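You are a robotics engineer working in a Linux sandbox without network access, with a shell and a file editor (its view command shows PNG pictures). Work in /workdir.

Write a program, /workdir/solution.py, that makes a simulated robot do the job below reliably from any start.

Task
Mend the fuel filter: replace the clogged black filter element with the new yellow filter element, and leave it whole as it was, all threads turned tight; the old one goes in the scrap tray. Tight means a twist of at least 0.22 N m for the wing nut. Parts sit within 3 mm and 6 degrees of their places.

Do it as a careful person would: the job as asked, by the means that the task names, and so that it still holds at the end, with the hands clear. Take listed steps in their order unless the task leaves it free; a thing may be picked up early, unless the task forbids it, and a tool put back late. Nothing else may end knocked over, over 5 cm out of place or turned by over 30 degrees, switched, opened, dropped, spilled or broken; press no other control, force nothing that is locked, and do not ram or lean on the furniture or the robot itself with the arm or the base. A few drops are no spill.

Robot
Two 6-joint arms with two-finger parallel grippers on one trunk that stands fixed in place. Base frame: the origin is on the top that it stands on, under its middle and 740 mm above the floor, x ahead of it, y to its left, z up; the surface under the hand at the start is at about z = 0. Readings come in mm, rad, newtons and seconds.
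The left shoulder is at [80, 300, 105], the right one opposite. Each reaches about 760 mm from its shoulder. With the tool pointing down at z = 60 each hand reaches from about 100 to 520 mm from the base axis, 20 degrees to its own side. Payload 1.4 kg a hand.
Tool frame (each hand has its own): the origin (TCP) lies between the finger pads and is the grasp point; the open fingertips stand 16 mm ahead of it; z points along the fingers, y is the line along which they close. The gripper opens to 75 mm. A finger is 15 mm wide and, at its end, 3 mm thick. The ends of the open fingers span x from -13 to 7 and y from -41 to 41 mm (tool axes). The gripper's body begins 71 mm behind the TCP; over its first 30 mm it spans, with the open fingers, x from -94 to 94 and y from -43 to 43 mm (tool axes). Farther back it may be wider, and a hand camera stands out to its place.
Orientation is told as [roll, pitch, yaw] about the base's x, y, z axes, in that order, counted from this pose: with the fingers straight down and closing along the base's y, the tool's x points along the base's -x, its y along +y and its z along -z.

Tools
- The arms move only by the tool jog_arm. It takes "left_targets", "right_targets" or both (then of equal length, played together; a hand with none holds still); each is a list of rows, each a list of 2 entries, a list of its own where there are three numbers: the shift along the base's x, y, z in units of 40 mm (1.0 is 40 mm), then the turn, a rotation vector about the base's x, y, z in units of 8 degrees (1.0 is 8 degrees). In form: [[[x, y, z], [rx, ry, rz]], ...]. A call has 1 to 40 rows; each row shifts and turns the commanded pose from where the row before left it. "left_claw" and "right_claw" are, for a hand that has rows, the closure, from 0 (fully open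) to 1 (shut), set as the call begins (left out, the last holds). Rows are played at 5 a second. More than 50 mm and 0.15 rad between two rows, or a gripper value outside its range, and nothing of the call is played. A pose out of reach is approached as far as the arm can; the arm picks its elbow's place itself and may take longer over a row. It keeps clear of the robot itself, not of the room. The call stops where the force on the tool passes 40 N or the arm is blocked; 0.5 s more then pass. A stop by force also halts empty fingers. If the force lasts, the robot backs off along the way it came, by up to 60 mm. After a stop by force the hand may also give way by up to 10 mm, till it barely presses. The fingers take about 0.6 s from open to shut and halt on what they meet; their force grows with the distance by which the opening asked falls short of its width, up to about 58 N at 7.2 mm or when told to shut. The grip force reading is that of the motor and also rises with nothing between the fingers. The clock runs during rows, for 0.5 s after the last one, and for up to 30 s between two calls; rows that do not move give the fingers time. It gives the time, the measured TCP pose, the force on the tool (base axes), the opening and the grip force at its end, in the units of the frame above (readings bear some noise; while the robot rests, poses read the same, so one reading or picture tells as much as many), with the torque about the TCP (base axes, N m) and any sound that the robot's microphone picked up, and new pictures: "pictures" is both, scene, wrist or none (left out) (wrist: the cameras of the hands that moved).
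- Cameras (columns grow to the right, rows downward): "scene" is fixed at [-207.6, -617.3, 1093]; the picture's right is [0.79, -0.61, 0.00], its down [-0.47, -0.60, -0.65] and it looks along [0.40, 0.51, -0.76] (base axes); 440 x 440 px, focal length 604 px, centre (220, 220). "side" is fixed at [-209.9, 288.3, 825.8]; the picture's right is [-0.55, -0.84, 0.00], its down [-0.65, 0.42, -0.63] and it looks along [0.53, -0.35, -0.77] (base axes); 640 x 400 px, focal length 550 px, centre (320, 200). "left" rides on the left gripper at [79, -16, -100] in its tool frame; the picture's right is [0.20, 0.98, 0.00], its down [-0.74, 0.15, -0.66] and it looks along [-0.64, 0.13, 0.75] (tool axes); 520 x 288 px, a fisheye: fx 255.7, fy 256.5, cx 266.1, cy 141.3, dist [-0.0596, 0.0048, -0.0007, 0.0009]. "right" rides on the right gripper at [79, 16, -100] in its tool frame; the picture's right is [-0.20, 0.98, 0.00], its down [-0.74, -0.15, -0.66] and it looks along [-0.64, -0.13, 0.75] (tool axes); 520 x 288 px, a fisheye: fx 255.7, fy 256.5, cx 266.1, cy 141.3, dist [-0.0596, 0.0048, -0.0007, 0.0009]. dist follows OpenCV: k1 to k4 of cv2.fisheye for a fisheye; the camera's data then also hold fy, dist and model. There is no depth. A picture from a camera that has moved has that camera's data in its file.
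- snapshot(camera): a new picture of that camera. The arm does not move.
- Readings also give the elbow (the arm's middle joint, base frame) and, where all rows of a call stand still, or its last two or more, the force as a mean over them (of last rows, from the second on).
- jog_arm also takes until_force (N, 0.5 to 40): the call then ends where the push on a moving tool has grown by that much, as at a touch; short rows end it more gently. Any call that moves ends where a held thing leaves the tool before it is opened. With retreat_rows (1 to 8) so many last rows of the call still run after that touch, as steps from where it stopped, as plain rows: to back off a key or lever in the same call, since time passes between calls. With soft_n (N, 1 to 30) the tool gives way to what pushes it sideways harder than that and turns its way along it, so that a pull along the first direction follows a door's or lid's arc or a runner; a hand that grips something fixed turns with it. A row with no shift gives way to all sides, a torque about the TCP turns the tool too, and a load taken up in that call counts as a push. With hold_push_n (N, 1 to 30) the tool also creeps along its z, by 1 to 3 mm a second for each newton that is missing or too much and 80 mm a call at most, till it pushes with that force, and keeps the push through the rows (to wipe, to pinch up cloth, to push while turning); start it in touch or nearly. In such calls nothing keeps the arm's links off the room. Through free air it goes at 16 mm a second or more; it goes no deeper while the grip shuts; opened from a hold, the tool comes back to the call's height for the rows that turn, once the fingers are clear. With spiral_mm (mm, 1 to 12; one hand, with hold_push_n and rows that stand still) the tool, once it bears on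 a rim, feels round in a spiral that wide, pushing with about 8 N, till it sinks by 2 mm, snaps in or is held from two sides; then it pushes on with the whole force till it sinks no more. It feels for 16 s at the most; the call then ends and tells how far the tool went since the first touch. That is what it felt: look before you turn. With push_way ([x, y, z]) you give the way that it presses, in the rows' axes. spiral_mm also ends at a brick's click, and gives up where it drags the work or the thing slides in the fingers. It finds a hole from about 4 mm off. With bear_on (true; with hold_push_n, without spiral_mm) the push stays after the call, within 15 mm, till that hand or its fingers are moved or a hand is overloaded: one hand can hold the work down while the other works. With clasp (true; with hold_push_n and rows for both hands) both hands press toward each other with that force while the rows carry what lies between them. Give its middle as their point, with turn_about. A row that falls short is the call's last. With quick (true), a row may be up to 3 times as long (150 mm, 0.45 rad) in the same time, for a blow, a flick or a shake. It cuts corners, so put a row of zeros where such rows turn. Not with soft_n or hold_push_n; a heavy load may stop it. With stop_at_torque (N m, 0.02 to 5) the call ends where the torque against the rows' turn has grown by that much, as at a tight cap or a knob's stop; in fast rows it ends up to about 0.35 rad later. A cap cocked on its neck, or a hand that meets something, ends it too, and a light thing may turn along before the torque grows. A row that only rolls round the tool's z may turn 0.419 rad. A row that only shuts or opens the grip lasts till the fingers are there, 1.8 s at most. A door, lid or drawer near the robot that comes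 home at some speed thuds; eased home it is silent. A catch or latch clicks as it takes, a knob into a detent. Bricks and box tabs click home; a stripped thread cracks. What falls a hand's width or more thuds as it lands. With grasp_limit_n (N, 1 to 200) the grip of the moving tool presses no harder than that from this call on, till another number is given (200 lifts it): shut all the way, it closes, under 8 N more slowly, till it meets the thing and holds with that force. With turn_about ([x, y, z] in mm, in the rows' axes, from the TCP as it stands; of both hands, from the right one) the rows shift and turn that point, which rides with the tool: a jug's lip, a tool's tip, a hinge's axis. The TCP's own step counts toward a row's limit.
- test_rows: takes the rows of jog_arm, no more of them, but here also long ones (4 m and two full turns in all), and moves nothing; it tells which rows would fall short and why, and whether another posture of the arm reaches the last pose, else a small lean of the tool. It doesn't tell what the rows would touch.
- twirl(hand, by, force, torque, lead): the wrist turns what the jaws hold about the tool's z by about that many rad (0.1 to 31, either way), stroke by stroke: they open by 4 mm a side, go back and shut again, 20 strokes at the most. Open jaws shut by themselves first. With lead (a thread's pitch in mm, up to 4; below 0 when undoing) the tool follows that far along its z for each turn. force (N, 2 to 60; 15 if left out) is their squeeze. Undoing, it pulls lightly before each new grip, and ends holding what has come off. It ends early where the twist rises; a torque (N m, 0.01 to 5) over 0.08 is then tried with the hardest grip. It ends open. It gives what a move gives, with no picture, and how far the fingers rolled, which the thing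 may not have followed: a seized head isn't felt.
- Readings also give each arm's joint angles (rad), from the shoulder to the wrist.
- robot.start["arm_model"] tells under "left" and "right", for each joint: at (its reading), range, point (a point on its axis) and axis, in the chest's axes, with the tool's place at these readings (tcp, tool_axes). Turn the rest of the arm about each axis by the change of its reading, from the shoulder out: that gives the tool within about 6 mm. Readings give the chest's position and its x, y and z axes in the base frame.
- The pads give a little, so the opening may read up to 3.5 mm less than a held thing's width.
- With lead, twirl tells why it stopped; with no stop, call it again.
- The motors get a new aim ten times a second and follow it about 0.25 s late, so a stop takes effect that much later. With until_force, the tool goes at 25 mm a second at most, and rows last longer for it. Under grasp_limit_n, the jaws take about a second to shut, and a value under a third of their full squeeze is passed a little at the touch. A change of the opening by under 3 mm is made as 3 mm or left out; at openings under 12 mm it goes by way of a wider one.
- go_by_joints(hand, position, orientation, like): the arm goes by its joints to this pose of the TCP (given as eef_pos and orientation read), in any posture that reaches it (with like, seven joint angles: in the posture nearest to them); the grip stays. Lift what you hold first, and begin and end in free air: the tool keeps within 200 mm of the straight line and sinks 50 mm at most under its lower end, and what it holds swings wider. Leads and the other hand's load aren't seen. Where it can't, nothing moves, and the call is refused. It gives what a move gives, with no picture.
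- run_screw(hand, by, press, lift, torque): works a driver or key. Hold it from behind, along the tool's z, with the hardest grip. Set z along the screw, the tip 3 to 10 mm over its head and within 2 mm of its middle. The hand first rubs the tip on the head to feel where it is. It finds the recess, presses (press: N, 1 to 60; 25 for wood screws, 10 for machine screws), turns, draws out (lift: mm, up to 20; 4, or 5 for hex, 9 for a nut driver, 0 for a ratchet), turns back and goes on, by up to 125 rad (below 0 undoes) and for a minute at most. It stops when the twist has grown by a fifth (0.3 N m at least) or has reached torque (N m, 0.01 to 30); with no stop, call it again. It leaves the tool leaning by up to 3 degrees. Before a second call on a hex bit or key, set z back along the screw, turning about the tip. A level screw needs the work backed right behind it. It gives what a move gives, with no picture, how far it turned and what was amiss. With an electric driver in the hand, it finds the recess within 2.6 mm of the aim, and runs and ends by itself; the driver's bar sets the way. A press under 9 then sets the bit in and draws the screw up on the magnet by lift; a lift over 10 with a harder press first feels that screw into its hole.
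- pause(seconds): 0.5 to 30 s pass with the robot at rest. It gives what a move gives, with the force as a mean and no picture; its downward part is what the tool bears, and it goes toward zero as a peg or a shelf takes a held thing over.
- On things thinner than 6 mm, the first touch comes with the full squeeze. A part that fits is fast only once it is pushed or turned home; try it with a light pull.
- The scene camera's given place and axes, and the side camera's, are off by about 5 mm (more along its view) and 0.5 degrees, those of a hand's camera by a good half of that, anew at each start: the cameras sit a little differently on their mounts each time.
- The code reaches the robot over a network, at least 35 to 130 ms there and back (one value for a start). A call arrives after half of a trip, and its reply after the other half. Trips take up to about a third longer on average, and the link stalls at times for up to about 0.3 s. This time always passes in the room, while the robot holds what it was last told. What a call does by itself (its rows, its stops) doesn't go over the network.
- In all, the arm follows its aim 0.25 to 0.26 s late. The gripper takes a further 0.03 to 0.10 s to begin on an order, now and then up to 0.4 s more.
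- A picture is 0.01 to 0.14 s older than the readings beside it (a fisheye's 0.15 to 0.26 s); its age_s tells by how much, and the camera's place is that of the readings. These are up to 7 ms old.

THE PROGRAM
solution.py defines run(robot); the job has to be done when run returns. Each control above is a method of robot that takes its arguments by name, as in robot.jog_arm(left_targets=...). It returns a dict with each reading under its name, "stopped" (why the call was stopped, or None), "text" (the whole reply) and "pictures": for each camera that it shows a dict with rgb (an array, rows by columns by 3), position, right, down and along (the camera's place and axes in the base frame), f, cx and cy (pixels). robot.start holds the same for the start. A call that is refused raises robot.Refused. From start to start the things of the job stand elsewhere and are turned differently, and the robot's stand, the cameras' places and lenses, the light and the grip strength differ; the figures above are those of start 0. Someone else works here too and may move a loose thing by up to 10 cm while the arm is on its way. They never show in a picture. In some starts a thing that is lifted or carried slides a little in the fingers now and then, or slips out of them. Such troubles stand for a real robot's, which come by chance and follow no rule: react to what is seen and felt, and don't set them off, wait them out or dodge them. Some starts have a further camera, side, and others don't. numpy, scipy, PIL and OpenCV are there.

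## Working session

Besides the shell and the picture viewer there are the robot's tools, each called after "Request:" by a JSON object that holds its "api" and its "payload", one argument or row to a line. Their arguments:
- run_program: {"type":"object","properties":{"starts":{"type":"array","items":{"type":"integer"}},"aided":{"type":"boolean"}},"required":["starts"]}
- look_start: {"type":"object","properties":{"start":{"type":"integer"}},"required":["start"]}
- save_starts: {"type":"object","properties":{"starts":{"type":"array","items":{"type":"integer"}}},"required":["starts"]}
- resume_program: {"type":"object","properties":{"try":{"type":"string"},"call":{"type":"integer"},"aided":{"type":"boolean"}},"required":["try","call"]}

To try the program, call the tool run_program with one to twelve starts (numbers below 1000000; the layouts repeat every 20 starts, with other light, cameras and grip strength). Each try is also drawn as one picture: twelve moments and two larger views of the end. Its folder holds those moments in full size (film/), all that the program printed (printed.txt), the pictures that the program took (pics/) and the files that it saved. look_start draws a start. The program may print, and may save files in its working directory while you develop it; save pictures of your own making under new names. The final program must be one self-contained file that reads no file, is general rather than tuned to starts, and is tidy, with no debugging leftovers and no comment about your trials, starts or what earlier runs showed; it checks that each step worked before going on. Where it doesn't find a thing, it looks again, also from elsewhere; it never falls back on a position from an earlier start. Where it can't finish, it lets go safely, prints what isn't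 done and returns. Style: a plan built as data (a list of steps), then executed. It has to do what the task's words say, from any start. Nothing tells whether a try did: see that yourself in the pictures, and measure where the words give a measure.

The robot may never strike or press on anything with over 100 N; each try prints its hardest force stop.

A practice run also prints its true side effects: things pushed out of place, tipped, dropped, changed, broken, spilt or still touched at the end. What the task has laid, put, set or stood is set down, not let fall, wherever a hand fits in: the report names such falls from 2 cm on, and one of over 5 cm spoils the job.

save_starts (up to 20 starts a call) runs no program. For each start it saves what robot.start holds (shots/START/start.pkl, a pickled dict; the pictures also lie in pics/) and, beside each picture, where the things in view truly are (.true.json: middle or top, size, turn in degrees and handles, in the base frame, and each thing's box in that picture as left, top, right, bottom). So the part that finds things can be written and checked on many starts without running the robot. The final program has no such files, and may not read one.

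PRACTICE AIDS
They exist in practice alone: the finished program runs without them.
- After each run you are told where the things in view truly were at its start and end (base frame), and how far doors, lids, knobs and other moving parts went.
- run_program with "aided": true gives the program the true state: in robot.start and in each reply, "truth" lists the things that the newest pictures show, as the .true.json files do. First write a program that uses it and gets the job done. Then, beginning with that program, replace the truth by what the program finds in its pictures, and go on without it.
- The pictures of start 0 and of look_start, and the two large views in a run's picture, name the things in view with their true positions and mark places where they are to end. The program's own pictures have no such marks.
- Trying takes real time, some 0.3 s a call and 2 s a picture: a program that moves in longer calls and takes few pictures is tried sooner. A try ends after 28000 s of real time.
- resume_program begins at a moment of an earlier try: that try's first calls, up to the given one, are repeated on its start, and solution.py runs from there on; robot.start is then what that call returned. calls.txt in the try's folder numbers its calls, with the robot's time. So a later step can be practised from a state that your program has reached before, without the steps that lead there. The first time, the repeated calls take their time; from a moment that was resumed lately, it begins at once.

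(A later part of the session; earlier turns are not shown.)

```bash
cd /workdir && sed -n 601,1190p solution.py
```

```text
    def truly(self, joints):
        """The true tool pose at these joint angles, and its Jacobian by the errors."""
        pose, slope = self.forward(joints)
        load = -(slope[:3].T + np.cross(slope[3:].T, pose[:3, :3] @ HAND_WEIGHT_AT))[1:5, 2] / 300
        e = self.errors
        pose, slope = self.forward(joints + e[:6] + np.r_[0, e[6:10] * load, 0])
        pose = motion(e[10:16], self.foot) @ pose @ frame(e[16:19], turn(e[19:]))
        by_foot = np.eye(6)
        by_foot[:3, 3:] = np.cross(np.eye(3), pose[:3, 3] - self.foot).T
        return pose, np.c_[slope, slope[:, 1:5] * load, by_foot, np.kron(np.eye(2), pose[:3, :3])]

    @property
    def pose(self):
        return self.truly(self.joints)[0] @ inv(self.forward(self.joints)[0]) @ self.read

    @property
    def goal(self):
        """The true pose that the arm is pulling toward."""
        pose = self.pose
        return motion(step_between(self.read, self.aim), pose[:3, 3]) @ pose

    @property
    def lag(self):
        """How far the hand is above where it is pulled toward."""
        return self.read[2, 3] - self.aim[2, 3]

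    @property
    def stance(self):
        """The fingertips, yaw and lean of the goal."""
        goal = self.goal
        bearing = self.bearing(goal[:3, 3])
        return carry(goal, FINGERTIP), bearing + wrapped(yaw_of(goal) + np.pi - bearing), np.arcsin(-goal[2, 0])

    @property
    def slanted(self):
        return abs(self.stance[2]) > 0.6

    def bearing(self, point):
        return np.arctan2(point[1] - self.foot[1], point[0] - self.foot[0])

    def solve(self, pose, joints=None):
        """The joint angles for a true pose, or None."""
        if joints is None:
            bearing = self.bearing(pose[:3, 3])
            roll = wrapped(yaw_of(pose) + np.pi - bearing)
            joints = np.array([bearing * self.axes[0, 2], 0.3, 1.5, 1.2, np.pi / 2, roll * self.axes[5, 2]])
        for _ in range(15):
            now, slope = self.truly(joints)
            miss = step_between(now, pose)
            if norm(miss * [1, 1, 1, 200, 200, 200]) < 0.03:
                return wrapped(joints)
            change = np.linalg.lstsq(slope[:, :6], miss, rcond=None)[0]
            joints = joints + change / max(1, abs(change).max() / 0.5)
        return None

    def reaches(self, pose, margin=0.03):
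        joints = self.solve(pose)
        return (joints is not None and joints[ELBOW] > 0.54 + 2 * margin
                and (joints > self.limits[:, 0] + margin).all() and (joints < self.limits[:, 1] - margin).all())

    @staticmethod
    def rows(steps):
        return [[(step[:3] / 40).tolist(), (step[3:] / (8 * DEG)).tolist()] for step in steps]

    def comes_down_to(self, tips, yaw, lean, height):
        """Whether the hand can come down to a stance from that far above, clear of the trunk and the other arm."""
        way = np.linspace(np.r_[self.stance], np.r_[tips + height * UP, yaw, lean], 4)[1:]
        poses = [*filter(self.reaches, (hand_pose(w[:3], *w[3:]) for w in way)), hand_pose(tips, yaw, lean)]
        aims = [self.aim, *map(self.aim_for, poses)]
        rows = self.rows(map(step_between, aims, aims[1:]))
        answer = self.robot.test_rows(**{f"{self.side}_targets": rows})
        short_rows = answer.get(f"{self.side} hand would fall short", "").split("(")[0]
        return not any(str(row) in short_rows for row in (len(rows) - 1, len(rows)))

    def least_lean(self, tips, yaw, wanted=0.0):
        """The lean nearest to the wanted one with which the hand gets there, or None."""
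        leans = [wanted] + sorted(LEANS, key=lambda lean: abs(lean - wanted))
        return next((lean for lean in leans if self.reaches(hand_pose(tips, yaw, lean))), None)

    def jog(self, steps, opening=None, **options):
        """Play steps (shift in mm, turn in rad). Returns whether they all ran as given."""
        if opening is not None:
            options[f"{self.side}_claw"] = float(np.clip(1 - opening / FULL_OPENING, 0, 1))
        for first in range(0, len(steps), 40):
            batch = np.array(steps[first:first + 40], float)
            self.take_in(self.robot.jog_arm(**{f"{self.side}_targets": self.rows(batch)}, **options))
            for step in batch:
                self.aim = motion(step, self.aim[:3, 3]) @ self.aim
            cut_short = self.reply["stopped"] or "out of reach" in self.reply["text"]
            if cut_short or "hold_push_n" in options or "soft_n" in options:
                self.aim = self.read
            if self.gripped and self.opening < self.gripped - 4:
                self.gripped = None
                raise Trouble("a part slipped out of the fingers")
            if cut_short:
                return False
        return True

    def aim_for(self, pose):
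        """The pose to command for a true one. Where the wrist would be at its end, the hand tips outward a little."""
        outward = turn(self.bearing(pose[:3, 3]) * UP) @ [0, -1, 0]
        for _ in range(25):
            joints = self.solve(pose)
            excess = 0.035 if joints is None else joints[WRIST] - self.limits[WRIST, 1] + 0.015
            if excess < 0.004:
                return self.forward(joints)[0]
            pose = motion(np.r_[0, 0, 0, 0.6 * excess * outward], carry(pose, FINGERTIP)) @ pose
        raise Trouble(f"the {self.side} hand does not reach {pose[:3, 3].round()}")

    def move(self, *poses, pace=20.0, swing=0.12, rest=1, start=None, **options):
        """Go through true poses on straight lines, by at most pace mm and swing rad a row."""
        steps, last = [], self.aim if start is None else self.aim_for(start)
        for aim in map(self.aim_for, poses):
            step = step_between(last, aim)
            count = int(max(norm(step[:3]) / pace, norm(step[3:]) / swing)) + 1
            steps += [step / count] * count
            last = aim
        return self.jog(steps + [np.zeros(6)] * rest, **options)

    def lift(self, height, pace=5.0, **options):
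        """Go straight up, or down."""
        goal = self.goal
        heights = np.linspace(0, height, 2 + int(abs(height) / 25))[1:]
        return self.move(*[raised(goal, h) for h in heights], pace=pace, start=goal, **options)

    def lower(self, depth, pace=5.0):
        """Go straight down in short stages, so that the soft arm is never wound up against anything.
        Returns whether it got there; where the hand is held up, it eases off."""
        at_first, stages = min(self.lag, 1.5), int(depth / 8) + 1
        for _ in range(stages):
            if not self.lift(-depth / stages, pace):
                return False
            if self.lag - at_first > 8:
                self.lift(self.lag - at_first - 4)
                return False
        return True

    def nudge(self, shift=(0, 0, 0), size=3.0, bob=1.0):
        """A small, exact shift. It ends in a shrinking circle, which frees the joints from their friction."""
        share = np.arange(12) / 12
        circle = np.r_[(1 - share) * np.exp(6j * np.pi * share), 0, 0]
        offsets = np.c_[size * circle.real, size * circle.imag, bob * circle.real] + shift
        return self.jog(np.c_[np.diff(offsets, axis=0, prepend=0), np.zeros_like(offsets)])

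    def settle(self, pose):
        """Work off what the soft joints have left between the hand and a pose."""
        self.nudge()
        self.aim = self.read
        miss = step_between(self.pose, pose)[:3]
        if norm(miss) > 7:
            raise Trouble(f"something is in the way of the {self.side} hand")
        for tolerance in (0.7, 1.2):
            if norm(miss) > tolerance:
                self.nudge(miss)
                miss = step_between(self.pose, pose)[:3]

    def grip(self, force):
        self.jog(np.zeros((2, 6)), opening=0, grasp_limit_n=force)

    def open(self, opening):
        self.gripped = None
        self.jog(np.zeros((2, 6)), opening=opening, grasp_limit_n=200)

    def photograph(self):
        """A reply with a picture from the hand's camera, taken at rest."""
        self.jog(np.zeros((1, 6)), pictures="wrist")
        return self.reply

    def view(self, reply):
        """The picture of a reply, placed by that reply's readings."""
        self.take_in(reply)
        pose = self.pose
        return View(reply["pictures"][self.side], pose @ self.mount, [(finger_bodies(self.opening), pose)])

    def look(self):
        return self.view(self.photograph())

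    def find_fingers(self):
        """Correct the camera's place on the hand by the fingers' outline at three openings. The fit is begun
        from several places on the line of sight, where the doubt is largest. Returns whether it succeeded."""
        replies, given, most = [], self.mount, FINGERS_SEEN
        for opening in (75, 25, 55):
            self.open(opening)
            replies.append(self.photograph())
        for depth in (0, -5, 5, -10, 10, -15, 15):
            mount, prior, scores = given @ frame((0, 0, depth)), spread(3, 3, 3, *[0.3 * DEG] * 3), []
            for reply in replies:
                fingers = finger_outline(reply[f"{self.side}_gripper_width"], mount[:3, 3])
                fit = View(reply["pictures"][self.side], mount).fit(fingers, np.eye(4), prior, mount[:3, 3])
                mount, prior = inv(fit.pose) @ mount, inv(inv(prior) + fit.information)
                scores.append(fit.score)
            if np.mean(scores) > most + 0.02:
                self.mount, most = mount, np.mean(scores)
        return most > FINGERS_SEEN

    def find_self(self, view, shape, pose, screens=()):
        """Correct a view's pose by a fixed shape that it shows, and learn from that."""
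        hand, slope = self.pose, self.truly(self.joints)[1]
        play = (slope[:, :6] @ spread(*np.array([0.09, 0.04, 0.04, 0.06, 0.08, 0.1]) * DEG) @ slope[:, :6].T
                + spread(0.2, 0.2, 0.2, *[0.05 * DEG] * 3))
        prior = slope @ self.doubt @ slope.T + play
        fit = view.fit(shape, pose, prior, hand[:3, 3], screens)
        view.anchoring = fit.score
        if not view.anchored or fit.count < 40:
            return
        correction = inv(motion(fit.step, hand[:3, 3]))
        view.pose = correction @ view.pose
        view.screens = [(body, correction @ at) for body, at in view.screens]
        gain = self.doubt @ slope.T @ inv(prior)
        for _ in range(1 if norm(fit.step[3:]) < DEG else 2):
            self.errors = self.errors + gain @ step_between(self.pose, correction @ hand)
        self.doubt = self.doubt - gain @ (prior - inv(inv(prior) + fit.information)) @ gain.T

    def learn_from(self, replies, belief, *landmark):
        """Begin with a belief (errors, doubt) and learn from the pictures of these replies. Returns their views."""
        views = []
        self.errors, self.doubt = belief
        for reply in replies:
            views.append(self.view(reply))
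            self.find_self(views[-1], *landmark)
        return views

    def reconsider(self, replies, first_belief, *landmark):
        """A first picture that is misread misleads all later ones. So each picture is tried as the first, and
        the belief that suits them best is kept. Returns their views, or none if no belief suits them."""
        best, most = first_belief, LANDMARK_SEEN
        for first in range(len(replies)):
            views = self.learn_from(replies[first:] + replies[:first], first_belief, *landmark)
            score = np.mean([view.anchoring for view in views])
            if score > most:
                best, most = (self.errors, self.doubt), score
        views = self.learn_from(replies, best, *landmark)
        self.errors, self.doubt = best
        return [view for view in views if view.anchored and most > LANDMARK_SEEN]

    def doubt_landmark(self, point, shift, yaw):
        """Allow for the error in the place and turn of what the arm will take its bearings from."""
        slope = np.zeros((len(self.errors), 3))
        slope[10:12, :2] = np.eye(2)
        slope[10:16, 2] = np.r_[np.cross(UP, self.foot - point), UP]
        self.doubt = self.doubt + slope @ spread(shift, shift, yaw) @ slope.T

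    def learn_height(self, rise):
        """Take in that a touch has shown the hand to be higher than thought by rise."""
        slope = self.truly(self.joints)[1][2]
        gain = self.doubt @ slope / (slope @ self.doubt @ slope + 0.5 ** 2)
        self.errors = self.errors + gain * rise
        self.doubt = self.doubt - np.outer(gain, slope @ self.doubt)
        self.felt.append(carry(self.pose, FINGERTIP))


# ------------------------------------------------------------------------------------------- bench

MAP_SPAN, MAP_CELL = 420, 2
HAND_BODY = ([(x, y, -71) for x in np.linspace(-94, 94, 14) for y in np.linspace(-48, 48, 8)]
             + [(x, y, z) for x, z in ((100, -92), (115, -92), (-94, -101)) for y in np.linspace(-45, 45, 7)]
             + list(product((-45, 45), np.linspace(-45, 45, 7), range(-230, -100, 15))))
LINE_OF_SIGHT = np.linspace(FINGERTIP, (79, 0, -100), 20)


def hand_points(opening):
    """Points all over a hand, in the tool frame."""
    fingers = [(x, side * (opening / 2 + y), z) for side in (-1, 1)
               for z, back, thick in ((16, -7, 3), (3, -18, 5), (-11, -30, 8), (-25, -42, 13), (-40, -53, 20),
                                      (-55, -66, 26))
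               for x in np.linspace(back, 7, 5) for y in (0, thick)]
    return np.array(fingers + HAND_BODY)


class Bench:
    """What is known of the filter and of the things round it."""

    def __init__(self, feet):
        self.robot_parts = [(np.zeros(3), 45, 70)] + [(foot, 55, 140) for foot in feet]
        self.base = None
        self.stack = [OLD, SPRING, LID, WASHER, NUT]
        self.kinds = dict(KINDS)
        self.at = {}
        self.shunned = []
        self.busy = None

    @property
    def stud(self):
        return self.base[:3, 3]

    def place_filter(self, base):
        self.base = base
        self.at.update({name: raised(base, KINDS[name].seat) for name in self.stack})

    def on_stud(self, point):
        return norm((point - self.stud)[:2]) < 10

    def in_tray(self, point):
        return TRAY in self.at and abs(carry(inv(self.at[TRAY]), point)[:2]).max() < 52

    def ground(self, point):
        """The place under a point where a thing would stand."""
        return np.r_[point[:2], TRAY_FLOOR * self.in_tray(point)]

    def landmark(self):
        """The filter's base with what is known to sit exactly on it: its shape, its pose and what hides it."""
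        exact = [name for name in self.stack if name != NUT and not norm(self.at[name][:2, 3] - self.stud[:2])]
        shape = BASE + [Placed(KINDS[name].shape, frame(KINDS[name].seat * UP)) for name in exact]
        return shape, self.base, self.screens()[1:]

    def screens(self, but=None):
        return [(BASE, self.base)] + [(self.kinds[name].shape, pose) for name, pose in self.at.items() if name != but]

    def posts(self, but=()):
        """Everything as upright cylinders: (centre, radius, top)."""
        own = [(self.stud, radius, top) for radius, top in ((50, 10), (34, 44), (5, STUD_TOP))]
        own += [(carry(self.base, (46 * a, 36 * b, 0)), 20, 16) for a, b in CORNERS]
        own += [(carry(self.base, (46 * a, 0, 0)), 16, 35) for a in (-1, 1)]
        things = [(pose[:3, 3], self.kinds[name].radius, pose[2, 3] + self.kinds[name].height)
                  for name, pose in self.at.items() if name not in but]
        return self.robot_parts + own + things

    def overlap(self, points, margin, but=()):
        """By how much these points have to rise to clear everything by margin."""
        rise = 0.0
        for centre, radius, top in self.posts(but):
            over = norm(points[:, :2] - centre[:2], axis=1) < radius + margin
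            rise = max(rise, (top + margin - points[over, 2]).max(initial=0))
        return rise

    def map_table(self, views):
        """Note where the table is bare: there at least one view shows no edges. The new element counts as gone."""
        grid = level_grid(self.stud, MAP_SPAN, MAP_CELL)
        edges = (abs(view.level_edges(grid)) for view in views)
        self.busy = np.min([cv2.blur(np.float32((e > 0.5) | (e == 0)), (11, 11)) for e in edges], 0)
        self.busy[norm(grid - self.at[NEW][:3, 3], axis=-1) < 50] = 0

    def busy_at(self, points, cells=1):
        """The share of the table round each point that showed edges at first."""
        index = ((points - self.stud)[..., :2] + MAP_SPAN) / MAP_CELL
        columns, rows = np.moveaxis(index.round().astype(int).clip(0, len(self.busy) - 1), -1, 0)
        return cv2.blur(self.busy, (cells, cells))[rows, columns]

    def has_room(self, points, name, foot, gap):
        """Whether a hand, given by its points, is clear of everything else while it is at a part."""
        if self.on_stud(foot):
            return True
        low_and_wide = points[(points[:, 2] < 60) & (norm(points - foot, axis=1) > 100) & (points[:, 0] > 150)]
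        return not (self.overlap(points, gap, [name] + [TRAY] * int(self.in_tray(foot)))
                    or (self.busy_at(low_and_wide) > 0.1).any())

    def odds(self, name, grid):
        """How likely a thing is to be at each place of a grid: not within other things,
        and a small part rather where the table was bare."""
        odds = np.ones(grid.shape[:2])
        if KINDS[name].radius < 25:
            odds[self.busy_at(grid) > 0.05] = 0.3
        for centre, radius, _ in self.posts([name, TRAY]):
            odds[norm(grid[..., :2] - centre[:2], axis=-1) < radius + 4] = 0
        return odds

    def free_spots(self, name):
        """Places on bare table where a part can wait, best first: near the filter, with room all round,
        not close under the robot, away from the tray."""
        spots = level_grid(self.stud, 330, 15).reshape(-1, 3)
        busy = self.busy_at(spots, 31)
        circles = [post[:2] for post in self.posts([name])] + [(spot, 45) for spot in self.shunned]
        gap = np.min([norm(spots[:, :2] - c[:2], axis=1) - r for c, r in circles], 0) - KINDS[name].radius
        from_robot = np.min([norm(spots - centre, axis=1) for centre, _, _ in self.robot_parts], 0)
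        away, to_tray = spots - self.stud, self.at[TRAY][:3, 3] - self.stud
        cost = (0.7 * norm(away, axis=1) + 500 * busy + 1000 * self.busy_at(spots, 81) + 5 * (45 - gap).clip(0)
                + away[:, 0].clip(50) + 2 * (away @ to_tray / norm(to_tray)).clip(0) + 2 * (215 - from_robot).clip(0))
        open_beyond = (away[:, 0] < 20) | (self.busy_at(spots + (55, 0, 0), 41) < 0.06)
        fit = (gap > 18) & (busy < 0.15) & (from_robot > 125) & (spots[:, 0] > 110) & (away[:, 0] < 110) & open_beyond
        return [spots[i] for i in np.argsort(cost) if fit[i]]


# --------------------------------------------------------------------------------------------- job

SEEN = 0.32
GLIMPSED = 0.21
CLEARLY_SEEN = 0.37
BEYOND_DOUBT = 0.5
SQUEEZE = 30
HARDEST = 200
TWISTS = (0, 0.4, -0.4, 0.8, -0.8, 1.2, -1.2, 1.6, -1.6, 1.85, -1.85)
SLANTS = [sign * lean for lean in (0.85, 0.78, 0.7, 0.62, 0.5, 0.38, 0.26, 0.15, 0.05) for sign in (-1, 1)]
VIEWPOINTS = ((-100, 155, 0), (-55, 150, 0), (0, 165, 0), (0, 144, 1.4), (0, 144, -1.4), (0, 144, 0))
TIGHT = 0.42
NUT_GAPE, NUT_LEAN = 58, 0.05
Site = namedtuple("Site", "foot yaw", defaults=[None])
Stance = namedtuple("Stance", "arm tips yaw")
Hold = namedtuple("Hold", "arm lean twists")
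CRUISE = 75
OVER_STUD = STUD_TOP + 13


class Job:
    """The steps of the repair, and the skills that they share."""

    def __init__(self, robot):
        self.robot = robot
        self.arms = [Arm(robot, side) for side in ("left", "right")]
        self.bench = Bench([arm.foot for arm in self.arms])
        self.kinds = self.bench.kinds
        self.cameras = {name: np.zeros(3) for name in ("scene", "side") if name in robot.start["pictures"]}
        self.ready, self.views, self.mishaps = [], [], []
        self.most_lean = np.pi
        self.arm = self.heading_for = self.held = self.lost = self.grasp = self.first_grasp = None

    # ---- looking

    def fixed_views(self):
        views = {}
        for name, shift in self.cameras.items():
            picture = self.robot.snapshot(camera=name)["pictures"][name]
            views[name] = View(picture, frame(shift) @ View.given_pose(picture))
        return views

    def look(self):
        """A view from the working hand. It corrects the hand's pose and that of the part in it."""
        arm, bench = self.arm, self.bench
        view = arm.look()
        if self.held:
            self.check_grasp(view)
            view.screens.append((KINDS[self.held].shape, arm.pose @ self.grasp))
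        if norm((arm.pose[:3, 3] - bench.stud)[:2]) < 130 and arm.pose[2, 3] > 60:
            arm.find_self(view, *bench.landmark())
        return view

    def take_bearings(self, arm):
        """View the filter from several sides, from which the arm learns its own errors."""
        stud = self.bench.stud
        bearing = arm.bearing(stud)
        if not arm.reaches(hand_pose(stud + 160 * UP, bearing, 0.55)):
            return
        self.use(arm)
        over = upright(stud, bearing)
        self.travel(carry(over, (-100, 0, 155)), bearing, 0.05)
        if not arm.find_fingers():
            return
        first_belief, replies, anchored = (arm.errors, arm.doubt), [], False
        for ahead, height, twist in VIEWPOINTS:
            tips = carry(over, (ahead, 0, height))
            lean = arm.least_lean(tips, bearing + twist, 0.05)
            if lean is not None and (ahead or anchored):
                self.travel(tips, bearing + twist, lean)
                anchored |= self.look().anchored
                replies.append(arm.reply)
        views = arm.reconsider(replies, first_belief, *self.bench.landmark())
        if len(views) >= 3:
            self.ready.insert(0, arm)
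            self.views += views

    def check_grasp(self, view):
        """See whether the held part has moved in the fingers."""
        kind, hand = KINDS[self.held], self.arm.pose
        axes = np.kron(np.eye(2), turn(self.arm.stance[1] * UP))
        near, far = (view.fit(kind.shape, hand @ self.first_grasp, axes @ spread(*s) @ axes.T, carry(hand, FINGERTIP))
                     for s in ((0.9, 0.5, 0.5, 0.005, 0.02, 0.1), (1.2, 0.5, 4, 0.005, kind.height / 700, 0.1)))
        points = visible_edges(kind.shape, carry(inv(near.pose), view.pose[:3, 3]))[0]
        apart = norm(view.pixels(carry(near.pose, points)) - view.pixels(carry(far.pose, points)), axis=1).mean()
        fit = far if far.score > near.score + 0.08 and apart > 2.2 else near
        if fit.score > max(0.25, far.score - 0.1):
            self.grasp = inv(hand) @ fit.pose
            if fit is far:
                self.first_grasp = self.grasp

    def sight(self, name, slack, rise=1.0, enough=None):
        """Look for a thing within a few mm of where it is thought to be. Returns whether it is there."""
        kind, bench, view = self.kinds[name], self.bench, self.look()
        prior = spread(slack, slack, rise, 0.005, 0.005, 0.1) + self.arm.slanted * spread(0, 0, 2.5, 0.02, 0.02, 0)
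        fits = [view.fit(kind.shape, bench.at[name] @ upright((0, 0, 0), yaw), prior, screens=bench.screens(name))
                for yaw in (np.arange(-3, 4) * 0.17 if name == NUT else [0])]
        fit = max(fits, key=lambda f: f.score)
        seen = fit.score > (enough or (GLIMPSED if norm(fit.step[:2]) < 4 and kind.radius < 25 else SEEN))
        if seen:
            bench.at[name] = upright(fit.pose[:3, 3], yaw_of(fit.pose))
        return seen

    def sits_on_stud(self, name, enough):
        """Look whether a part has come to rest on top of the stack."""
        bench = self.bench
        bench.at[name][:3, 3] = bench.stud + resting_height(name) * UP
        seen = self.sight(name, 0.7, 1.5, enough) and bench.at[name][2, 3] > resting_height(name) - 3
        if seen:
            bench.stack.append(name)
        return seen

    def locate(self, name, views, centre, span):
        """Search pictures for a thing that stands or lies within span of centre. Returns whether it was found."""
        bench, found = self.bench, []
        for kind in [KINDS[name]] + [lying(KINDS[name], tilt) for tilt in KINDS[name].topples]:
            found.append((*search(views, kind, centre, span, lambda grid: bench.odds(name, grid)), kind))
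            if found[-1][0] > BEYOND_DOUBT:
                break
        _, pose, kind = max(found, key=lambda result: result[0])
        if pose is not None:
            bench.at[name] = pose if name == TRAY else upright(bench.ground(pose[:3, 3]), yaw_of(pose))
            self.kinds[name] = kind
        return pose is not None

    def look_round(self, centre):
        """Views to all sides from high over the table, as near to centre as the hand easily gets."""
        arm, views = self.arm, []
        distance = np.clip(norm((centre - arm.foot)[:2]) - 50, 220, 350)
        tips = carry(upright(arm.foot, arm.bearing(centre)), (distance, 0, 140))
        tips[0] = np.clip(tips[0], 180, self.bench.stud[0] + 90)
        for twist in (-1.9, -0.95, 0, 0.95, 1.9):
            lean = arm.least_lean(tips, arm.bearing(tips) + twist)
            if lean is not None:
                self.travel(tips, arm.bearing(tips) + twist, lean)
                views.append(self.look())
        return views

    def find_again(self, name):
        """Search for a thing that is not where it was: near there first, then farther and with every camera."""
        bench, views = self.bench, []
        centre = bench.at.get(name, bench.base)[:3, 3]
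        arms = [self.arm] if self.held else sorted(self.ready, key=lambda arm: norm(arm.foot - centre))
        for span, shifts in ((150, [(0, 0, 0)]), (350, [(60, 130, 0), (60, -130, 0)])):
            for arm in arms:
                self.use(arm)
                for shift in shifts:
                    views += self.look_round(centre + shift)
                if self.locate(name, views + list(self.fixed_views().values()), centre, span):
                    return
        raise Trouble(f"the {name} is nowhere to be seen")

    # ---- moving

    def extent(self, pose, opening):
        """Points on the hand and on what it holds."""
        points = hand_points(opening)
        if self.held:
            kind, disc = KINDS[self.held], level_grid((0, 0), 36, 6).reshape(-1, 3)
            part = np.vstack([disc[norm(disc, axis=1) < kind.radius + 3], all_edges(kind.shape)[0][::4]])
            points = np.vstack([points, carry(self.grasp, part)])
        return carry(pose, points)

    def route(self, end, opening):
        """Poses from the hand's goal to a stance, passing over whatever stands between."""
        start = np.r_[self.arm.stance]
        count = int(max(norm((end - start)[:2]) / 18, abs(end - start)[3:].max() / 0.11)) + 2
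        way = np.linspace(start, end, count)
        way[1:-1, 2] = min(start[2], end[2])
        floor = CRUISE if norm((end - start)[:2]) > 30 else 0
        for w in way:
            points = self.extent(hand_pose(w[:3], *w[3:]), opening)
            w[2] += max(self.bench.overlap(points, 10), floor - points[:, 2].min())
        way[:, 2] = np.minimum(np.maximum.accumulate(way[:, 2]), np.maximum.accumulate(way[::-1, 2])[::-1])
        way[:, 2] = cv2.dilate(way[:, 2].copy(), np.ones((3, 1))).ravel()
        return [hand_pose(w[:3], *w[3:]) for w in [*way, end]]

    def travel(self, tips, yaw, lean, opening=None):
        """Take the hand to a stance. Where the robot's own body is in the way, it goes round in front."""
        arm, widest = self.arm, max(self.arm.opening, opening or 0)
        self.heading_for = Stance(arm, tips, yaw)
        for detour in (0, 40, 80):
            stances = [np.r_[tips, yaw, lean]]
            if detour:
                stances[:0] = [s + (detour, 0, 10, 0, 0) for s in (np.r_[arm.stance], stances[0]) if s[0] < 200]
            for stance in stances:
                *way, end = self.route(stance, widest)
                depth = np.clip(CRUISE - self.lowest_at(end), 0, way[-1][2, 3] - end[2, 3])
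                whole = arm.move(*way, raised(end, depth), opening=opening)
                if arm.reply["stopped"]:
                    raise Trouble(f"the {arm.side} arm was stopped: {arm.reply['stopped']}")
            if whole or norm(arm.stance[0] - tips - depth * UP) < 8:
                if depth < 1 or arm.lower(depth, pace=9):
                    return
                break
        raise Trouble(f"the {arm.side} hand does not get to {np.round(tips)}")

    @staticmethod
    def resting_stance(arm):
        yaw = 0.2 * np.sign(arm.foot[1])
        return carry(upright(arm.foot, yaw), (215, 0, 150)), yaw, 0.05

    def rest(self):
        if self.arm:
            self.travel(*self.resting_stance(self.arm))

    def use(self, arm):
        """Make this the working arm; the other one gets out of the way."""
        if arm is not self.arm:
            self.rest()
            self.arm = arm

    def grip_pose(self, name, foot, yaw, lean):
        """The pose of the hand on a part that has its foot there."""
        kind = self.kinds[name]
        if name == self.held:
            pose = hand_pose((0, 0, 0), yaw, lean)
```

```bash
cd /workdir && sed -n 1191,1768p solution.py
```

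```text
            return frame(foot - np.r_[(pose @ self.grasp)[:2, 3], self.lowest_at(pose)]) @ pose
        if kind.tilt:
            return hand_pose(foot + kind.hold * UP, yaw, lean) @ frame((0, 0, 9))
        return hand_pose(foot + (kind.hold + 7 * np.sin(abs(lean))) * UP, yaw, lean)

    def gape(self, name):
        return min(self.kinds[name].width + 26, FULL_OPENING)

    def awkwardness(self, arm, foot, twist):
        """What speaks against a twist of the hand at a place: its size, and that it has gone wrong there."""
        yaw = arm.bearing(foot) + twist
        return abs(twist) + 3 * sum(bad.arm is arm and norm((bad.tips - foot)[:2]) < 40
                                    and abs(wrapped(bad.yaw - yaw)) < 0.3 for bad in self.mishaps)

    def free_twist(self, arm, name, site, lean):
        """The best twist of the hand with which it can see and take or leave a part at a site, or None.
        While the part is not yet in the hand, there has to be room to spare."""
        bench, foot, period = self.bench, site.foot, self.kinds[name].period
        gap, margin = (4.5, 0.0) if self.held else (7, 0.05)
        rise = (OVER_STUD if bench.on_stud(foot) else CRUISE + 20 * abs(lean)) - foot[2]
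        cramped = any(norm((foot - centre)[:2]) < 200 + 100 * abs(lean) for centre, _, _ in bench.robot_parts)
        twists = TWISTS
        if period and site.yaw is not None:
            twists = wrapped(site.yaw + np.pi * (lean < 0) + np.arange(0, 6, period) - arm.bearing(foot))
        for twist in sorted(twists, key=lambda t: self.awkwardness(arm, foot, t)):
            yaw = arm.bearing(foot) + twist
            pose = self.grip_pose(name, foot, yaw, lean)
            points = carry(pose, [*hand_points(self.gape(name)), *LINE_OF_SIGHT])
            if not bench.has_room(points, name, foot, gap) or (not self.held and points[:, 2].min() < foot[2] + 1):
                continue
            if arm.reaches(pose, margin) and arm.reaches(raised(pose, rise), margin):
                if not cramped or arm.comes_down_to(carry(pose, FINGERTIP) - (gap, 0, gap), yaw, lean, rise):
                    return twist
        return None

    def choose_hold(self, name, sites, arms, leans):
        """The arm, the lean and, for each site, the twist to hold a part with. None if there is no such hold."""
        best, least, tilt = None, np.inf, self.kinds[name].tilt
        for lean, arm in product(leans, arms):
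            stretch = max(norm((site.foot - arm.foot)[:2]) for site in sites)
            cost = abs(abs(lean) - tilt / 2) * (1 + tilt) + 0.07 * (arm is not self.arm) + 0.003 * max(stretch - 420, 0)
            twists = []
            for site in sites:
                if cost < least:
                    twists.append(self.free_twist(arm, name, site, lean))
                    cost += np.inf if twists[-1] is None else 0.3 * self.awkwardness(arm, site.foot, twists[-1])
            if cost < least:
                best, least = Hold(arm, lean, twists), cost
        return best

    def site_of(self, name):
        return Site(self.bench.at[name][:3, 3], yaw_of(self.bench.at[name]))

    def hold_for(self, name, goal):
        """A hold with which a part can be put at goal, or else any hold. A toppled part is held at a slant."""
        sites, toppled = [self.site_of(name), Site(goal)], self.kinds[name].tilt
        hold = not toppled and self.choose_hold(name, sites, self.ready, LEANS[:8])
        if not hold:
            self.rest()
            hold = (not toppled and self.choose_hold(name, sites, self.ready, LEANS[:8])
                    or self.choose_hold(name, sites[:1], self.ready, SLANTS if toppled else SLANTS[::-1]))
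        if not hold:
            self.lost = None if name in self.bench.stack else name
            raise Trouble(f"no hand gets at the {name}")
        return hold

    # ---- taking and leaving

    @property
    def held_lean(self):
        """The lean of the hand at which the held part stands upright, or as nearly so as the table lets it."""
        lean = np.clip(np.arctan2(-self.grasp[0, 2], -self.grasp[2, 2]), -self.most_lean, self.most_lean)
        while abs(lean) > 0.65:
            pose = hand_pose((0, 0, 0), 0, lean)
            if carry(pose, HAND_BODY)[:, 2].min() > self.lowest_at(pose) + 2:
                break
            lean *= 0.98
        return lean

    @property
    def held_foot(self):
        return (self.arm.pose @ self.grasp)[:3, 3]

    @property
    def lowest(self):
        """The height of the held part's foot, or of the empty fingertips."""
        return self.lowest_at(self.arm.pose)

    def lowest_at(self, pose):
        if not self.held:
            return carry(pose, FINGERTIP)[2] - 7 * abs(pose[2, 0])
        part = pose @ self.grasp
        return part[2, 3] if tilt_of(part) < 0.1 else carry(part, all_edges(KINDS[self.held].shape)[0])[:, 2].min()

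    def bring_to(self, height, pace=5.0):
        """Bring the held part, or the empty fingertips, to a height. Returns whether the way was free."""
        rise = height - self.lowest_at(self.arm.goal)
        return self.arm.lift(rise, pace) if rise > 0 else self.arm.lower(-rise, pace)

    def carry_over(self, place):
        """Carry the held part to a safe height over a place."""
        arm, lean = self.arm, self.held_lean
        yaw = arm.bearing(place) + (self.free_twist(arm, self.held, Site(place), lean) or 0.0)
        foot = np.r_[place[:2], OVER_STUD if self.bench.on_stud(place) else CRUISE]
        self.travel(carry(self.grip_pose(self.held, foot, yaw, lean), FINGERTIP), yaw, lean)

    def close_on(self, name, force, corrections=0):
        """Shut the fingers on a part. On the stack, a wrong width tells whether they are too low or too high."""
        arm = self.arm
        arm.grip(force)
        excess = arm.opening - self.kinds[name].width
        if not -4 < excess < (0.1 if name == WASHER else 2):
            arm.open(self.gape(name))
            if not corrections:
                raise Trouble(f"the fingers missed the {name}")
            arm.nudge((1.5 if excess > 0 else -2.5) * UP)
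            self.close_on(name, force, corrections - 1)

    def take_over(self, name):
        """From now on the part goes with the hand. The pads have centred and squared it."""
        grasp = inv(self.arm.pose) @ self.bench.at.pop(name) @ self.kinds[name].rest
        grasp = motion(np.r_[0, 0, 0, np.cross(grasp[:3, 2], grasp[:3, 2] * [1, 0, 1])], FINGERTIP) @ grasp
        grasp[1, 3] = 0
        self.held, self.grasp, self.first_grasp = name, grasp, grasp
        self.kinds[name], self.most_lean = KINDS[name], np.pi
        self.arm.gripped = self.arm.opening
        if name in self.bench.stack:
            self.bench.stack.remove(name)

    def reach_for(self, name, goal):
        """Bring the open fingers before a part, and see that it is there. Returns the hand's yaw and lean."""
        bench = self.bench
        for _ in range(4):
            kind, foot = self.kinds[name], bench.at[name][:3, 3]
            arm, lean, twists = self.hold_for(name, goal)
            self.use(arm)
            yaw = arm.bearing(foot) + twists[0]
            if name in bench.stack:
                self.travel(bench.stud + (max(STUD_TOP, foot[2] + kind.height) + 12) * UP, yaw, lean, self.gape(name))
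                if not self.look().anchored:
                    raise Trouble("the filter is not to be seen under the hand")
                return yaw, lean
            before = bench.at[name] = upright(foot, yaw + np.pi * (lean < 0))
            tips = carry(self.grip_pose(name, foot, yaw, lean), FINGERTIP - (kind.height - kind.hold + 18) * UP)
            self.travel(tips, yaw, lean, self.gape(name))
            if not self.sight(name, 5):
                self.mishaps.append(self.heading_for)
                self.find_again(name)
            elif norm(bench.at[name][:3, 3] - foot) < 10:
                return yaw + bool(kind.period) * step_between(before, bench.at[name])[5], lean
        raise Trouble(f"the {name} is not where it was seen")

    def pick(self, name, goal):
        """Shut the fingers on a part on the stud or on the table."""
        yaw, lean = self.reach_for(name, goal)
        bench, kind = self.bench, self.kinds[name]
        arm, foot, loose = self.arm, bench.at[name][:3, 3], name not in bench.stack
        pose = self.grip_pose(name, foot, yaw, lean)
        depth = max(arm.goal[2, 3] - pose[2, 3], 0)
        if not (arm.move(raised(pose, depth), pace=8) and arm.lower(depth) and arm.move(pose)):
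            raise Trouble(f"the hand does not get down to the {name}")
        if loose and kind.hold < 10 and not any(norm((point - foot)[:2]) < 20 for point in arm.felt):
            ground = bench.ground(foot)
            self.bear_down(ground[2])
            if abs(ground[2] - self.lowest) < 7:
                arm.learn_height(ground[2] - self.lowest)
            bench.at[name][:3, 3] = ground
            arm.lift(kind.hold + 1 + arm.lag)
            self.sight(name, 3, 0.3)
            pose = self.grip_pose(name, bench.at[name][:3, 3], yaw, lean)
            arm.move(pose)
        arm.settle(pose)
        if loose and not self.sight(name, 1.5, 0.5, enough=GLIMPSED):
            raise Trouble(f"the {name} is not between the fingers")
        self.close_on(name, SQUEEZE, corrections=0 if loose else 3)
        self.take_over(name)

    def lift_clear(self):
        clear = OVER_STUD if self.bench.on_stud(self.held_foot) else 16
        for _ in range(3):
            self.bring_to(max(clear, self.lowest))
            self.look()
            if self.lowest > clear - 8:
                return
        raise Trouble(f"the {self.held} does not come up")

    def take(self, name, goal):
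        """Lift a part in such a way that it can be put at goal. One that has toppled or is in an awkward place
        is first stood elsewhere; one that has slid to the fingertips is put back and taken anew."""
        bench = self.bench
        for _ in range(4):
            if self.held != name:
                self.pick(name, goal)
            self.lift_clear()
            toppled = tilt_of(self.arm.pose @ self.grasp) > 0.5
            slid = carry(inv(self.grasp), FINGERTIP)[2] > KINDS[name].hold + 7
            if slid and not toppled and self.lowest < 30:
                self.set_down(bench.ground(self.held_foot))
            elif toppled or self.free_twist(self.arm, name, Site(goal), self.held_lean) is None:
                self.park()
            else:
                return
        raise Trouble(f"no hand can take the {name} to its place")

    def bear_down(self, height):
        """Lower the held part, or the empty fingers, till they bear on what is at about that height."""
        for _ in range(6 if self.bring_to(height - 1, pace=3) else 0):
            before = self.lowest
            self.arm.lift(-2, rest=2)
            if before - self.lowest < 0.6:
                return

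    def let_go(self):
        """Ease off, open the fingers and draw them up from the part."""
        arm, name = self.arm, self.held
        arm.lift(0.7 * arm.lag)
        pose = arm.pose @ self.grasp
        self.bench.at[name], self.held = upright(pose[:3, 3], yaw_of(pose)), None
        arm.open(arm.opening + 27)
        arm.lift(KINDS[name].height - KINDS[name].hold + 12, pace=10)

    def set_down(self, spot):
        """Stand the held part on the spot under it, and see that it stands."""
        name, arm = self.held, self.arm
        self.straighten()
        self.bear_down(spot[2])
        self.look()
        if abs(spot[2] - self.lowest) > (15 if arm.slanted else 7.5):
            raise Trouble(f"the {name} does not come down flat")
        if not arm.slanted:
            arm.learn_height(spot[2] - self.lowest)
        self.let_go()
        self.bench.at[name][2, 3] = spot[2]
        if not self.sight(name, 2, 0.5):
            self.lost = name
            raise Trouble(f"the {name} does not stand where it was put")

    def parking_spot(self, name):
        """A free place for a part that a hand can take it to. Where there is none, the next try asks for less."""
        for spot in self.bench.free_spots(name):
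            if self.held:
                hold = self.choose_hold(name, [Site(spot)], [self.arm], [self.held_lean])
            else:
                hold = self.choose_hold(name, [self.site_of(name), Site(spot)], self.ready, LEANS[:8:2])
            if hold and (abs(hold.twists[-1]) < 1 or hold.lean < 0):
                return spot
        self.bench.shunned.clear()
        if self.held:
            self.most_lean = max(abs(self.held_lean) - 0.3, 0.4)
        raise Trouble(f"there is no room for the {name}")

    def park(self):
        """Stand the held part on bare table. A spot where that does not work is shunned from then on."""
        for doubts_left in (2, 1, 0):
            spot = self.parking_spot(self.held)
            self.bench.shunned.append(spot)
            self.carry_over(spot)
            clutter = self.look().clutter(spot, KINDS[self.held].radius + 12)
            if clutter < 0.06 or not doubts_left:
                self.set_down(spot)
                self.bench.shunned.pop()
                return

    def straighten(self):
        """Lean the hand so that the held part is upright, turning about its foot."""
        _, yaw, lean = self.arm.stance
        goal = self.arm.goal
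        if abs(lean - self.held_lean) > 0.015:
            step = np.r_[0, 0, 0, turn(yaw * UP) @ [0, lean - self.held_lean, 0]]
            self.arm.move(motion(step, (goal @ self.grasp)[:3, 3]) @ goal, start=goal)

    def centre_on(self, point):
        """Bring the hole of the held part over a point, by sight."""
        arm, bore = self.arm, KINDS[self.held].bore * UP
        arm.nudge(bob=3)
        arm.aim = arm.read
        for _ in range(5):
            hole = carry(self.look().pose @ inv(arm.mount) @ self.grasp, bore)
            miss = (point - hole) * [1, 1, 0]
            if norm(miss) < 0.65:
                return
            arm.nudge(miss - 0.3 * miss / norm(miss), bob=3)

    def thread_on(self, seat):
        """Get the held part over the tip of the stud, and a little way down toward its seat.
        The camera is least sure along its line of sight, so further tries are made ahead and behind."""
        arm, entry = self.arm, STUD_TOP - KINDS[self.held].bore
        for ahead in (0, 2, -2, 3.5):
            self.bring_to(entry + 5)
            self.centre_on(carry(upright(self.bench.stud, arm.stance[1]), (ahead, 0, 0)))
            self.bring_to(entry - 6, pace=2)
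            for size in (2.5, 6.5):
                arm.nudge(size=size, bob=0)
                if self.lowest < entry - 4.5:
                    break
            if self.lowest < entry - 3:
                self.bring_to(max(entry - 14, seat), pace=3)
                if self.lowest < max(entry - 7.5, seat + 3):
                    return
        raise Trouble(f"the {self.held} does not go onto the stud")

    def slide_down(self, seat):
        """Lower the held part along the stud to its seat, with a wiggle wherever it catches."""
        for size in (3, 3, 5):
            self.bear_down(seat)
            if self.lowest < seat + 3:
                return
            self.arm.nudge(size=size)
            if self.lowest < seat + 8:
                return
            self.arm.lift(max(self.arm.lag, 0))
        raise Trouble(f"the {self.held} does not go down to its seat")

    # ---- the nut

    def hover_over_stud(self, opening):
        tips, yaw = self.bench.stud + (STUD_TOP + 26) * UP, self.arm.bearing(self.bench.stud)
        self.travel(tips, yaw, self.arm.least_lean(tips, yaw, 0.15) or 0.15, opening)

    def approach_nut(self):
        """Bring the nearer hand over the nut."""
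        self.use(min(self.ready, key=lambda arm: norm(arm.foot - self.bench.stud)))
        self.hover_over_stud(NUT_GAPE)

    def see_nut(self):
        """Find how high the nut is on the stud, and how it is turned."""
        bench = self.bench
        if not self.sight(NUT, 0.3):
            raise Trouble("the wing nut is not to be seen on the stud")
        bench.at[NUT][:2, 3] = bench.stud[:2]
        return bench.at[NUT][2, 3]

    def stroke(self, way, force, press=0.0, swing=0.14, **options):
        """Take the nut by its hub and turn it by up to half a turn; way 1 undoes it. The fingers stay shut.
        Returns whether the stroke ran to its end."""
        arm, nut = self.arm, self.bench.at[NUT]
        foot = nut[:3, 3]
        bearing = arm.bearing(foot)
        first = bearing + wrapped(yaw_of(nut) - bearing + 0.23 * way, np.pi) - 0.23 * way
        last = bearing + way * np.pi / 2
        tips, yaw, leaning = arm.stance
        arm.move(*[hand_pose(tips, y, leaning) for y in np.linspace(yaw, first, 10)[1:]],
                 swing=0.4, quick=True)
        arm.move(self.grip_pose(NUT, foot, first, NUT_LEAN), pace=8)
        arm.settle(self.grip_pose(NUT, foot, first, NUT_LEAN))
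        self.close_on(NUT, force)
        before = arm.pose
        turns = np.linspace(0, last - first, 2 + int(abs(last - first) / 0.13))[1:]
        whole = arm.move(*[self.grip_pose(NUT, foot + (PITCH * t / (2 * np.pi) - press) * UP, first + t, NUT_LEAN)
                           for t in turns], swing=swing, **options)
        turned = wrapped(yaw_of(arm.pose) - yaw_of(before) - turns[-1] / 2) + turns[-1] / 2
        self.bench.at[NUT] = upright(foot + PITCH * turned / (2 * np.pi) * UP, yaw_of(nut) + turned)
        return whole

    def comes_off(self):
        """Pull lightly at the gripped nut."""
        before = self.arm.pose[2, 3]
        self.arm.lift(6, pace=2, rest=2)
        if self.arm.pose[2, 3] - before > 3:
            self.bench.at[NUT] = raised(self.bench.at[NUT], self.arm.pose[2, 3] - before)
            return True
        self.arm.lift(-6)
        return False

    def bears_twist(self):
        """Turn the gripped nut on in small steps. Returns whether it comes to hold the twist of a tight nut."""
        arm, before = self.arm, self.arm.pose
        arm.grip(HARDEST)
        for _ in range(20):
            goal = arm.goal
            arm.move(motion(np.r_[0, 0, 0, -0.035 * UP], carry(goal, FINGERTIP)) @ goal, start=goal)
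            if arm.reading("wrist_torque")[2] > TIGHT:
                break
        nut = self.bench.at[NUT]
        self.bench.at[NUT] = upright(nut[:3, 3], yaw_of(nut) + wrapped(yaw_of(arm.pose) - yaw_of(before)))
        return arm.reading("wrist_torque")[2] > TIGHT

    # ---- after a trouble

    def retrieve(self, name):
        """Find out where a part has landed: back on the stud, or on the table."""
        bench = self.bench
        last = bench.at[name][:3, 3].copy()
        if norm((last - bench.stud)[:2]) < 25:
            self.hover_over_stud(FULL_OPENING)
            if self.sits_on_stud(name, CLEARLY_SEEN):
                return
        bench.at[name][:3, 3] = bench.ground(last)
        self.find_again(name)

    def free_hand(self):
        """Leave the working hand empty, open and clear of things. A held part is stood on the table."""
        arm, name = self.arm, self.held
        if name and arm.gripped:
            self.lift_clear()
            self.park()
        elif arm:
            if name:
                pose = arm.pose @ self.grasp
                self.bench.at[name], self.held, self.lost = upright(pose[:3, 3], yaw_of(pose)), None, name
            arm.open(max(arm.opening, 45))
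            if self.lowest < CRUISE:
                self.bring_to(CRUISE, pace=12)

    def give_up_part(self):
        """Where no place can be found for the held part, lay it on whatever is under it."""
        if self.held:
            self.bear_down(0)
            self.let_go()

    def recover(self):
        """Get to a state from which a step can begin anew, by another way if there is one."""
        if self.heading_for and not self.bench.on_stud(self.heading_for.tips):
            self.mishaps.append(self.heading_for)
        self.free_hand()
        if self.lost:
            self.retrieve(self.lost)
            self.lost = None

    # ---- the steps

    def find_filter(self):
        """Find the filter with the fixed cameras. Where the arms hide it, they move and their cameras look too."""
        views = {name: View(self.robot.start["pictures"][name]) for name in self.cameras}
        places = {}
        for swing in (0.2, 0.7, -0.3, None):
            for name, view in views.items():
                _, pose = search([view], KINDS[FILTER], (300, 0), 380)
                if pose is not None and (name in self.cameras or not places):
                    places[name] = pose
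            if places or swing is None:
                break
            for arm in self.arms:
                side = np.sign(arm.foot[1])
                arm.move(hand_pose(carry(upright(arm.foot, side * swing), (240, 0, 155)), -1.3 * side))
            views = {**self.fixed_views(), **{arm.side: arm.look() for arm in self.arms}}
        if not places:
            raise Trouble("the filter is nowhere to be seen")
        first = next(iter(places.values()))
        places = {name: pose for name, pose in places.items() if norm(pose[:3, 3] - first[:3, 3]) < 60}
        centre = np.mean([pose[:3, 3] for pose in places.values()], axis=0)
        self.bench.place_filter(upright(centre, np.angle(sum(np.exp(2j * yaw_of(p)) for p in places.values())) / 2))
        for name in self.cameras.keys() & places.keys():
            self.cameras[name] = centre - places[name][:3, 3]
        for arm in self.arms:
            arm.doubt_landmark(centre, 16 / len(places), 1.5 * DEG)
            arm.move(hand_pose(*self.resting_stance(arm)))

    def learn_arms(self):
        """The arm nearer to the filter has to get its bearings; the other one is used only if it does, too."""
        far, near = sorted(self.arms, key=lambda arm: -norm(arm.foot - self.bench.stud))
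        for arm in (far, far, near):
            if arm not in self.ready:
                self.take_bearings(arm)
        if near not in self.ready:
            raise Trouble(f"the {near.side} hand does not get its bearings")

    def find(self, name):
        if not self.locate(name, self.views + list(self.fixed_views().values()), self.bench.stud, 340):
            self.find_again(name)

    def survey(self):
        self.bench.map_table(self.views)

    def unscrew(self):
        if NUT not in self.bench.stack:
            return
        self.approach_nut()
        for count in range(40):
            height = self.see_nut()
            self.stroke(1, HARDEST if count < 2 else SQUEEZE)
            if max(height - KINDS[NUT].seat, (count - 5) * PITCH / 2) > 5.5 and self.comes_off():
                self.take_over(NUT)
                return
            self.arm.open(NUT_GAPE)
        raise Trouble("the wing nut does not come off")

    def lay_aside(self, name):
        if name in self.bench.stack:
            self.pick(name, self.parking_spot(name))
        if self.held:
            self.lift_clear()
            self.park()

    def scrap(self, name):
        bench = self.bench
        for _ in range(4):
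            if name in bench.at and bench.in_tray(bench.at[name][:3, 3]):
                return
            spot = bench.ground(bench.at[TRAY][:3, 3])
            self.take(name, spot)
            self.carry_over(spot)
            if not self.sight(TRAY, 4):
                self.find_again(TRAY)
            elif norm((bench.at[TRAY][:3, 3] - spot)[:2]) < 8:
                self.set_down(spot)
        raise Trouble("the scrap tray is not where it was seen")

    def put_on(self, name):
        bench = self.bench
        if name in bench.stack and bench.at[name][2, 3] < resting_height(name) + 3:
            return
        place = bench.stud + resting_height(name) * UP
        self.take(name, place)
        self.carry_over(place)
        self.look()
        self.straighten()
        self.thread_on(place[2])
        self.slide_down(place[2])
        self.let_go()
        if not self.sits_on_stud(name, GLIMPSED):
            self.lost = name
            raise Trouble(f"the {name} is not to be seen on its seat")
        if bench.at[name][2, 3] > place[2] + 3:
            raise Trouble(f"the {name} sits too high")

    def tighten(self):
        self.approach_nut()
        seat = KINDS[NUT].seat
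        for _ in range(26):
            height = self.see_nut()
            if height > seat + 1.6:
                free = self.stroke(-1, SQUEEZE, press=2.0 * (height > seat + 5.5), stop_at_torque=TIGHT)
            else:
                free = self.stroke(-1, HARDEST, swing=0.05, stop_at_torque=TIGHT)
            tight = not free and self.bears_twist()
            self.arm.open(NUT_GAPE)
            if tight and self.see_nut() < seat + 2:
                return
            if tight:
                self.stroke(1, HARDEST)
                self.arm.open(NUT_GAPE)
        raise Trouble("the wing nut does not get tight")


# -------------------------------------------------------------------------------------------- plan

Step = namedtuple("Step", "words action arguments", defaults=[()])
PLAN = [
    Step("find the filter", Job.find_filter),
    Step("take the hands' bearings from the filter", Job.learn_arms),
    Step("find the scrap tray", Job.find, [TRAY]),
    Step("find the new element", Job.find, [NEW]),
    Step("see where the table is bare", Job.survey),
    Step("unscrew the wing nut", Job.unscrew),
    *[Step(f"lay the {name} aside", Job.lay_aside, [name]) for name in (NUT, WASHER, LID, SPRING)],
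    Step("put the old element in the scrap tray", Job.scrap, [OLD]),
    *[Step(f"put the {name} on the stud", Job.put_on, [name]) for name in (NEW, SPRING, LID, WASHER, NUT)],
    Step("turn the wing nut tight", Job.tighten),
    Step("take the hands away", Job.rest),
]
RETREAT = [Step("set down what is held", Job.free_hand), Step("let go", Job.give_up_part), PLAN[-1]]
ATTEMPTS = 6


def attempt(job, step):
    """Do a step, with a new beginning after each trouble. Returns whether it got done."""
    for number in range(ATTEMPTS):
        try:
            if number:
                job.recover()
            step.action(job, *step.arguments)
            return True
        except (Trouble, job.robot.Refused) as trouble:
            print(f"Trouble in '{step.words}': {trouble}")
    return False


def run(robot):
    job = Job(robot)
    for number, step in enumerate(PLAN):
        if not attempt(job, step):
            job.lost = None
            for last_step in RETREAT:
                attempt(job, last_step)
            print("Not done:", "; ".join(left.words for left in PLAN[number:]))
            return
    print("Done: the filter has its new element, the wing nut is tight, the old element is in the scrap tray.")
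```

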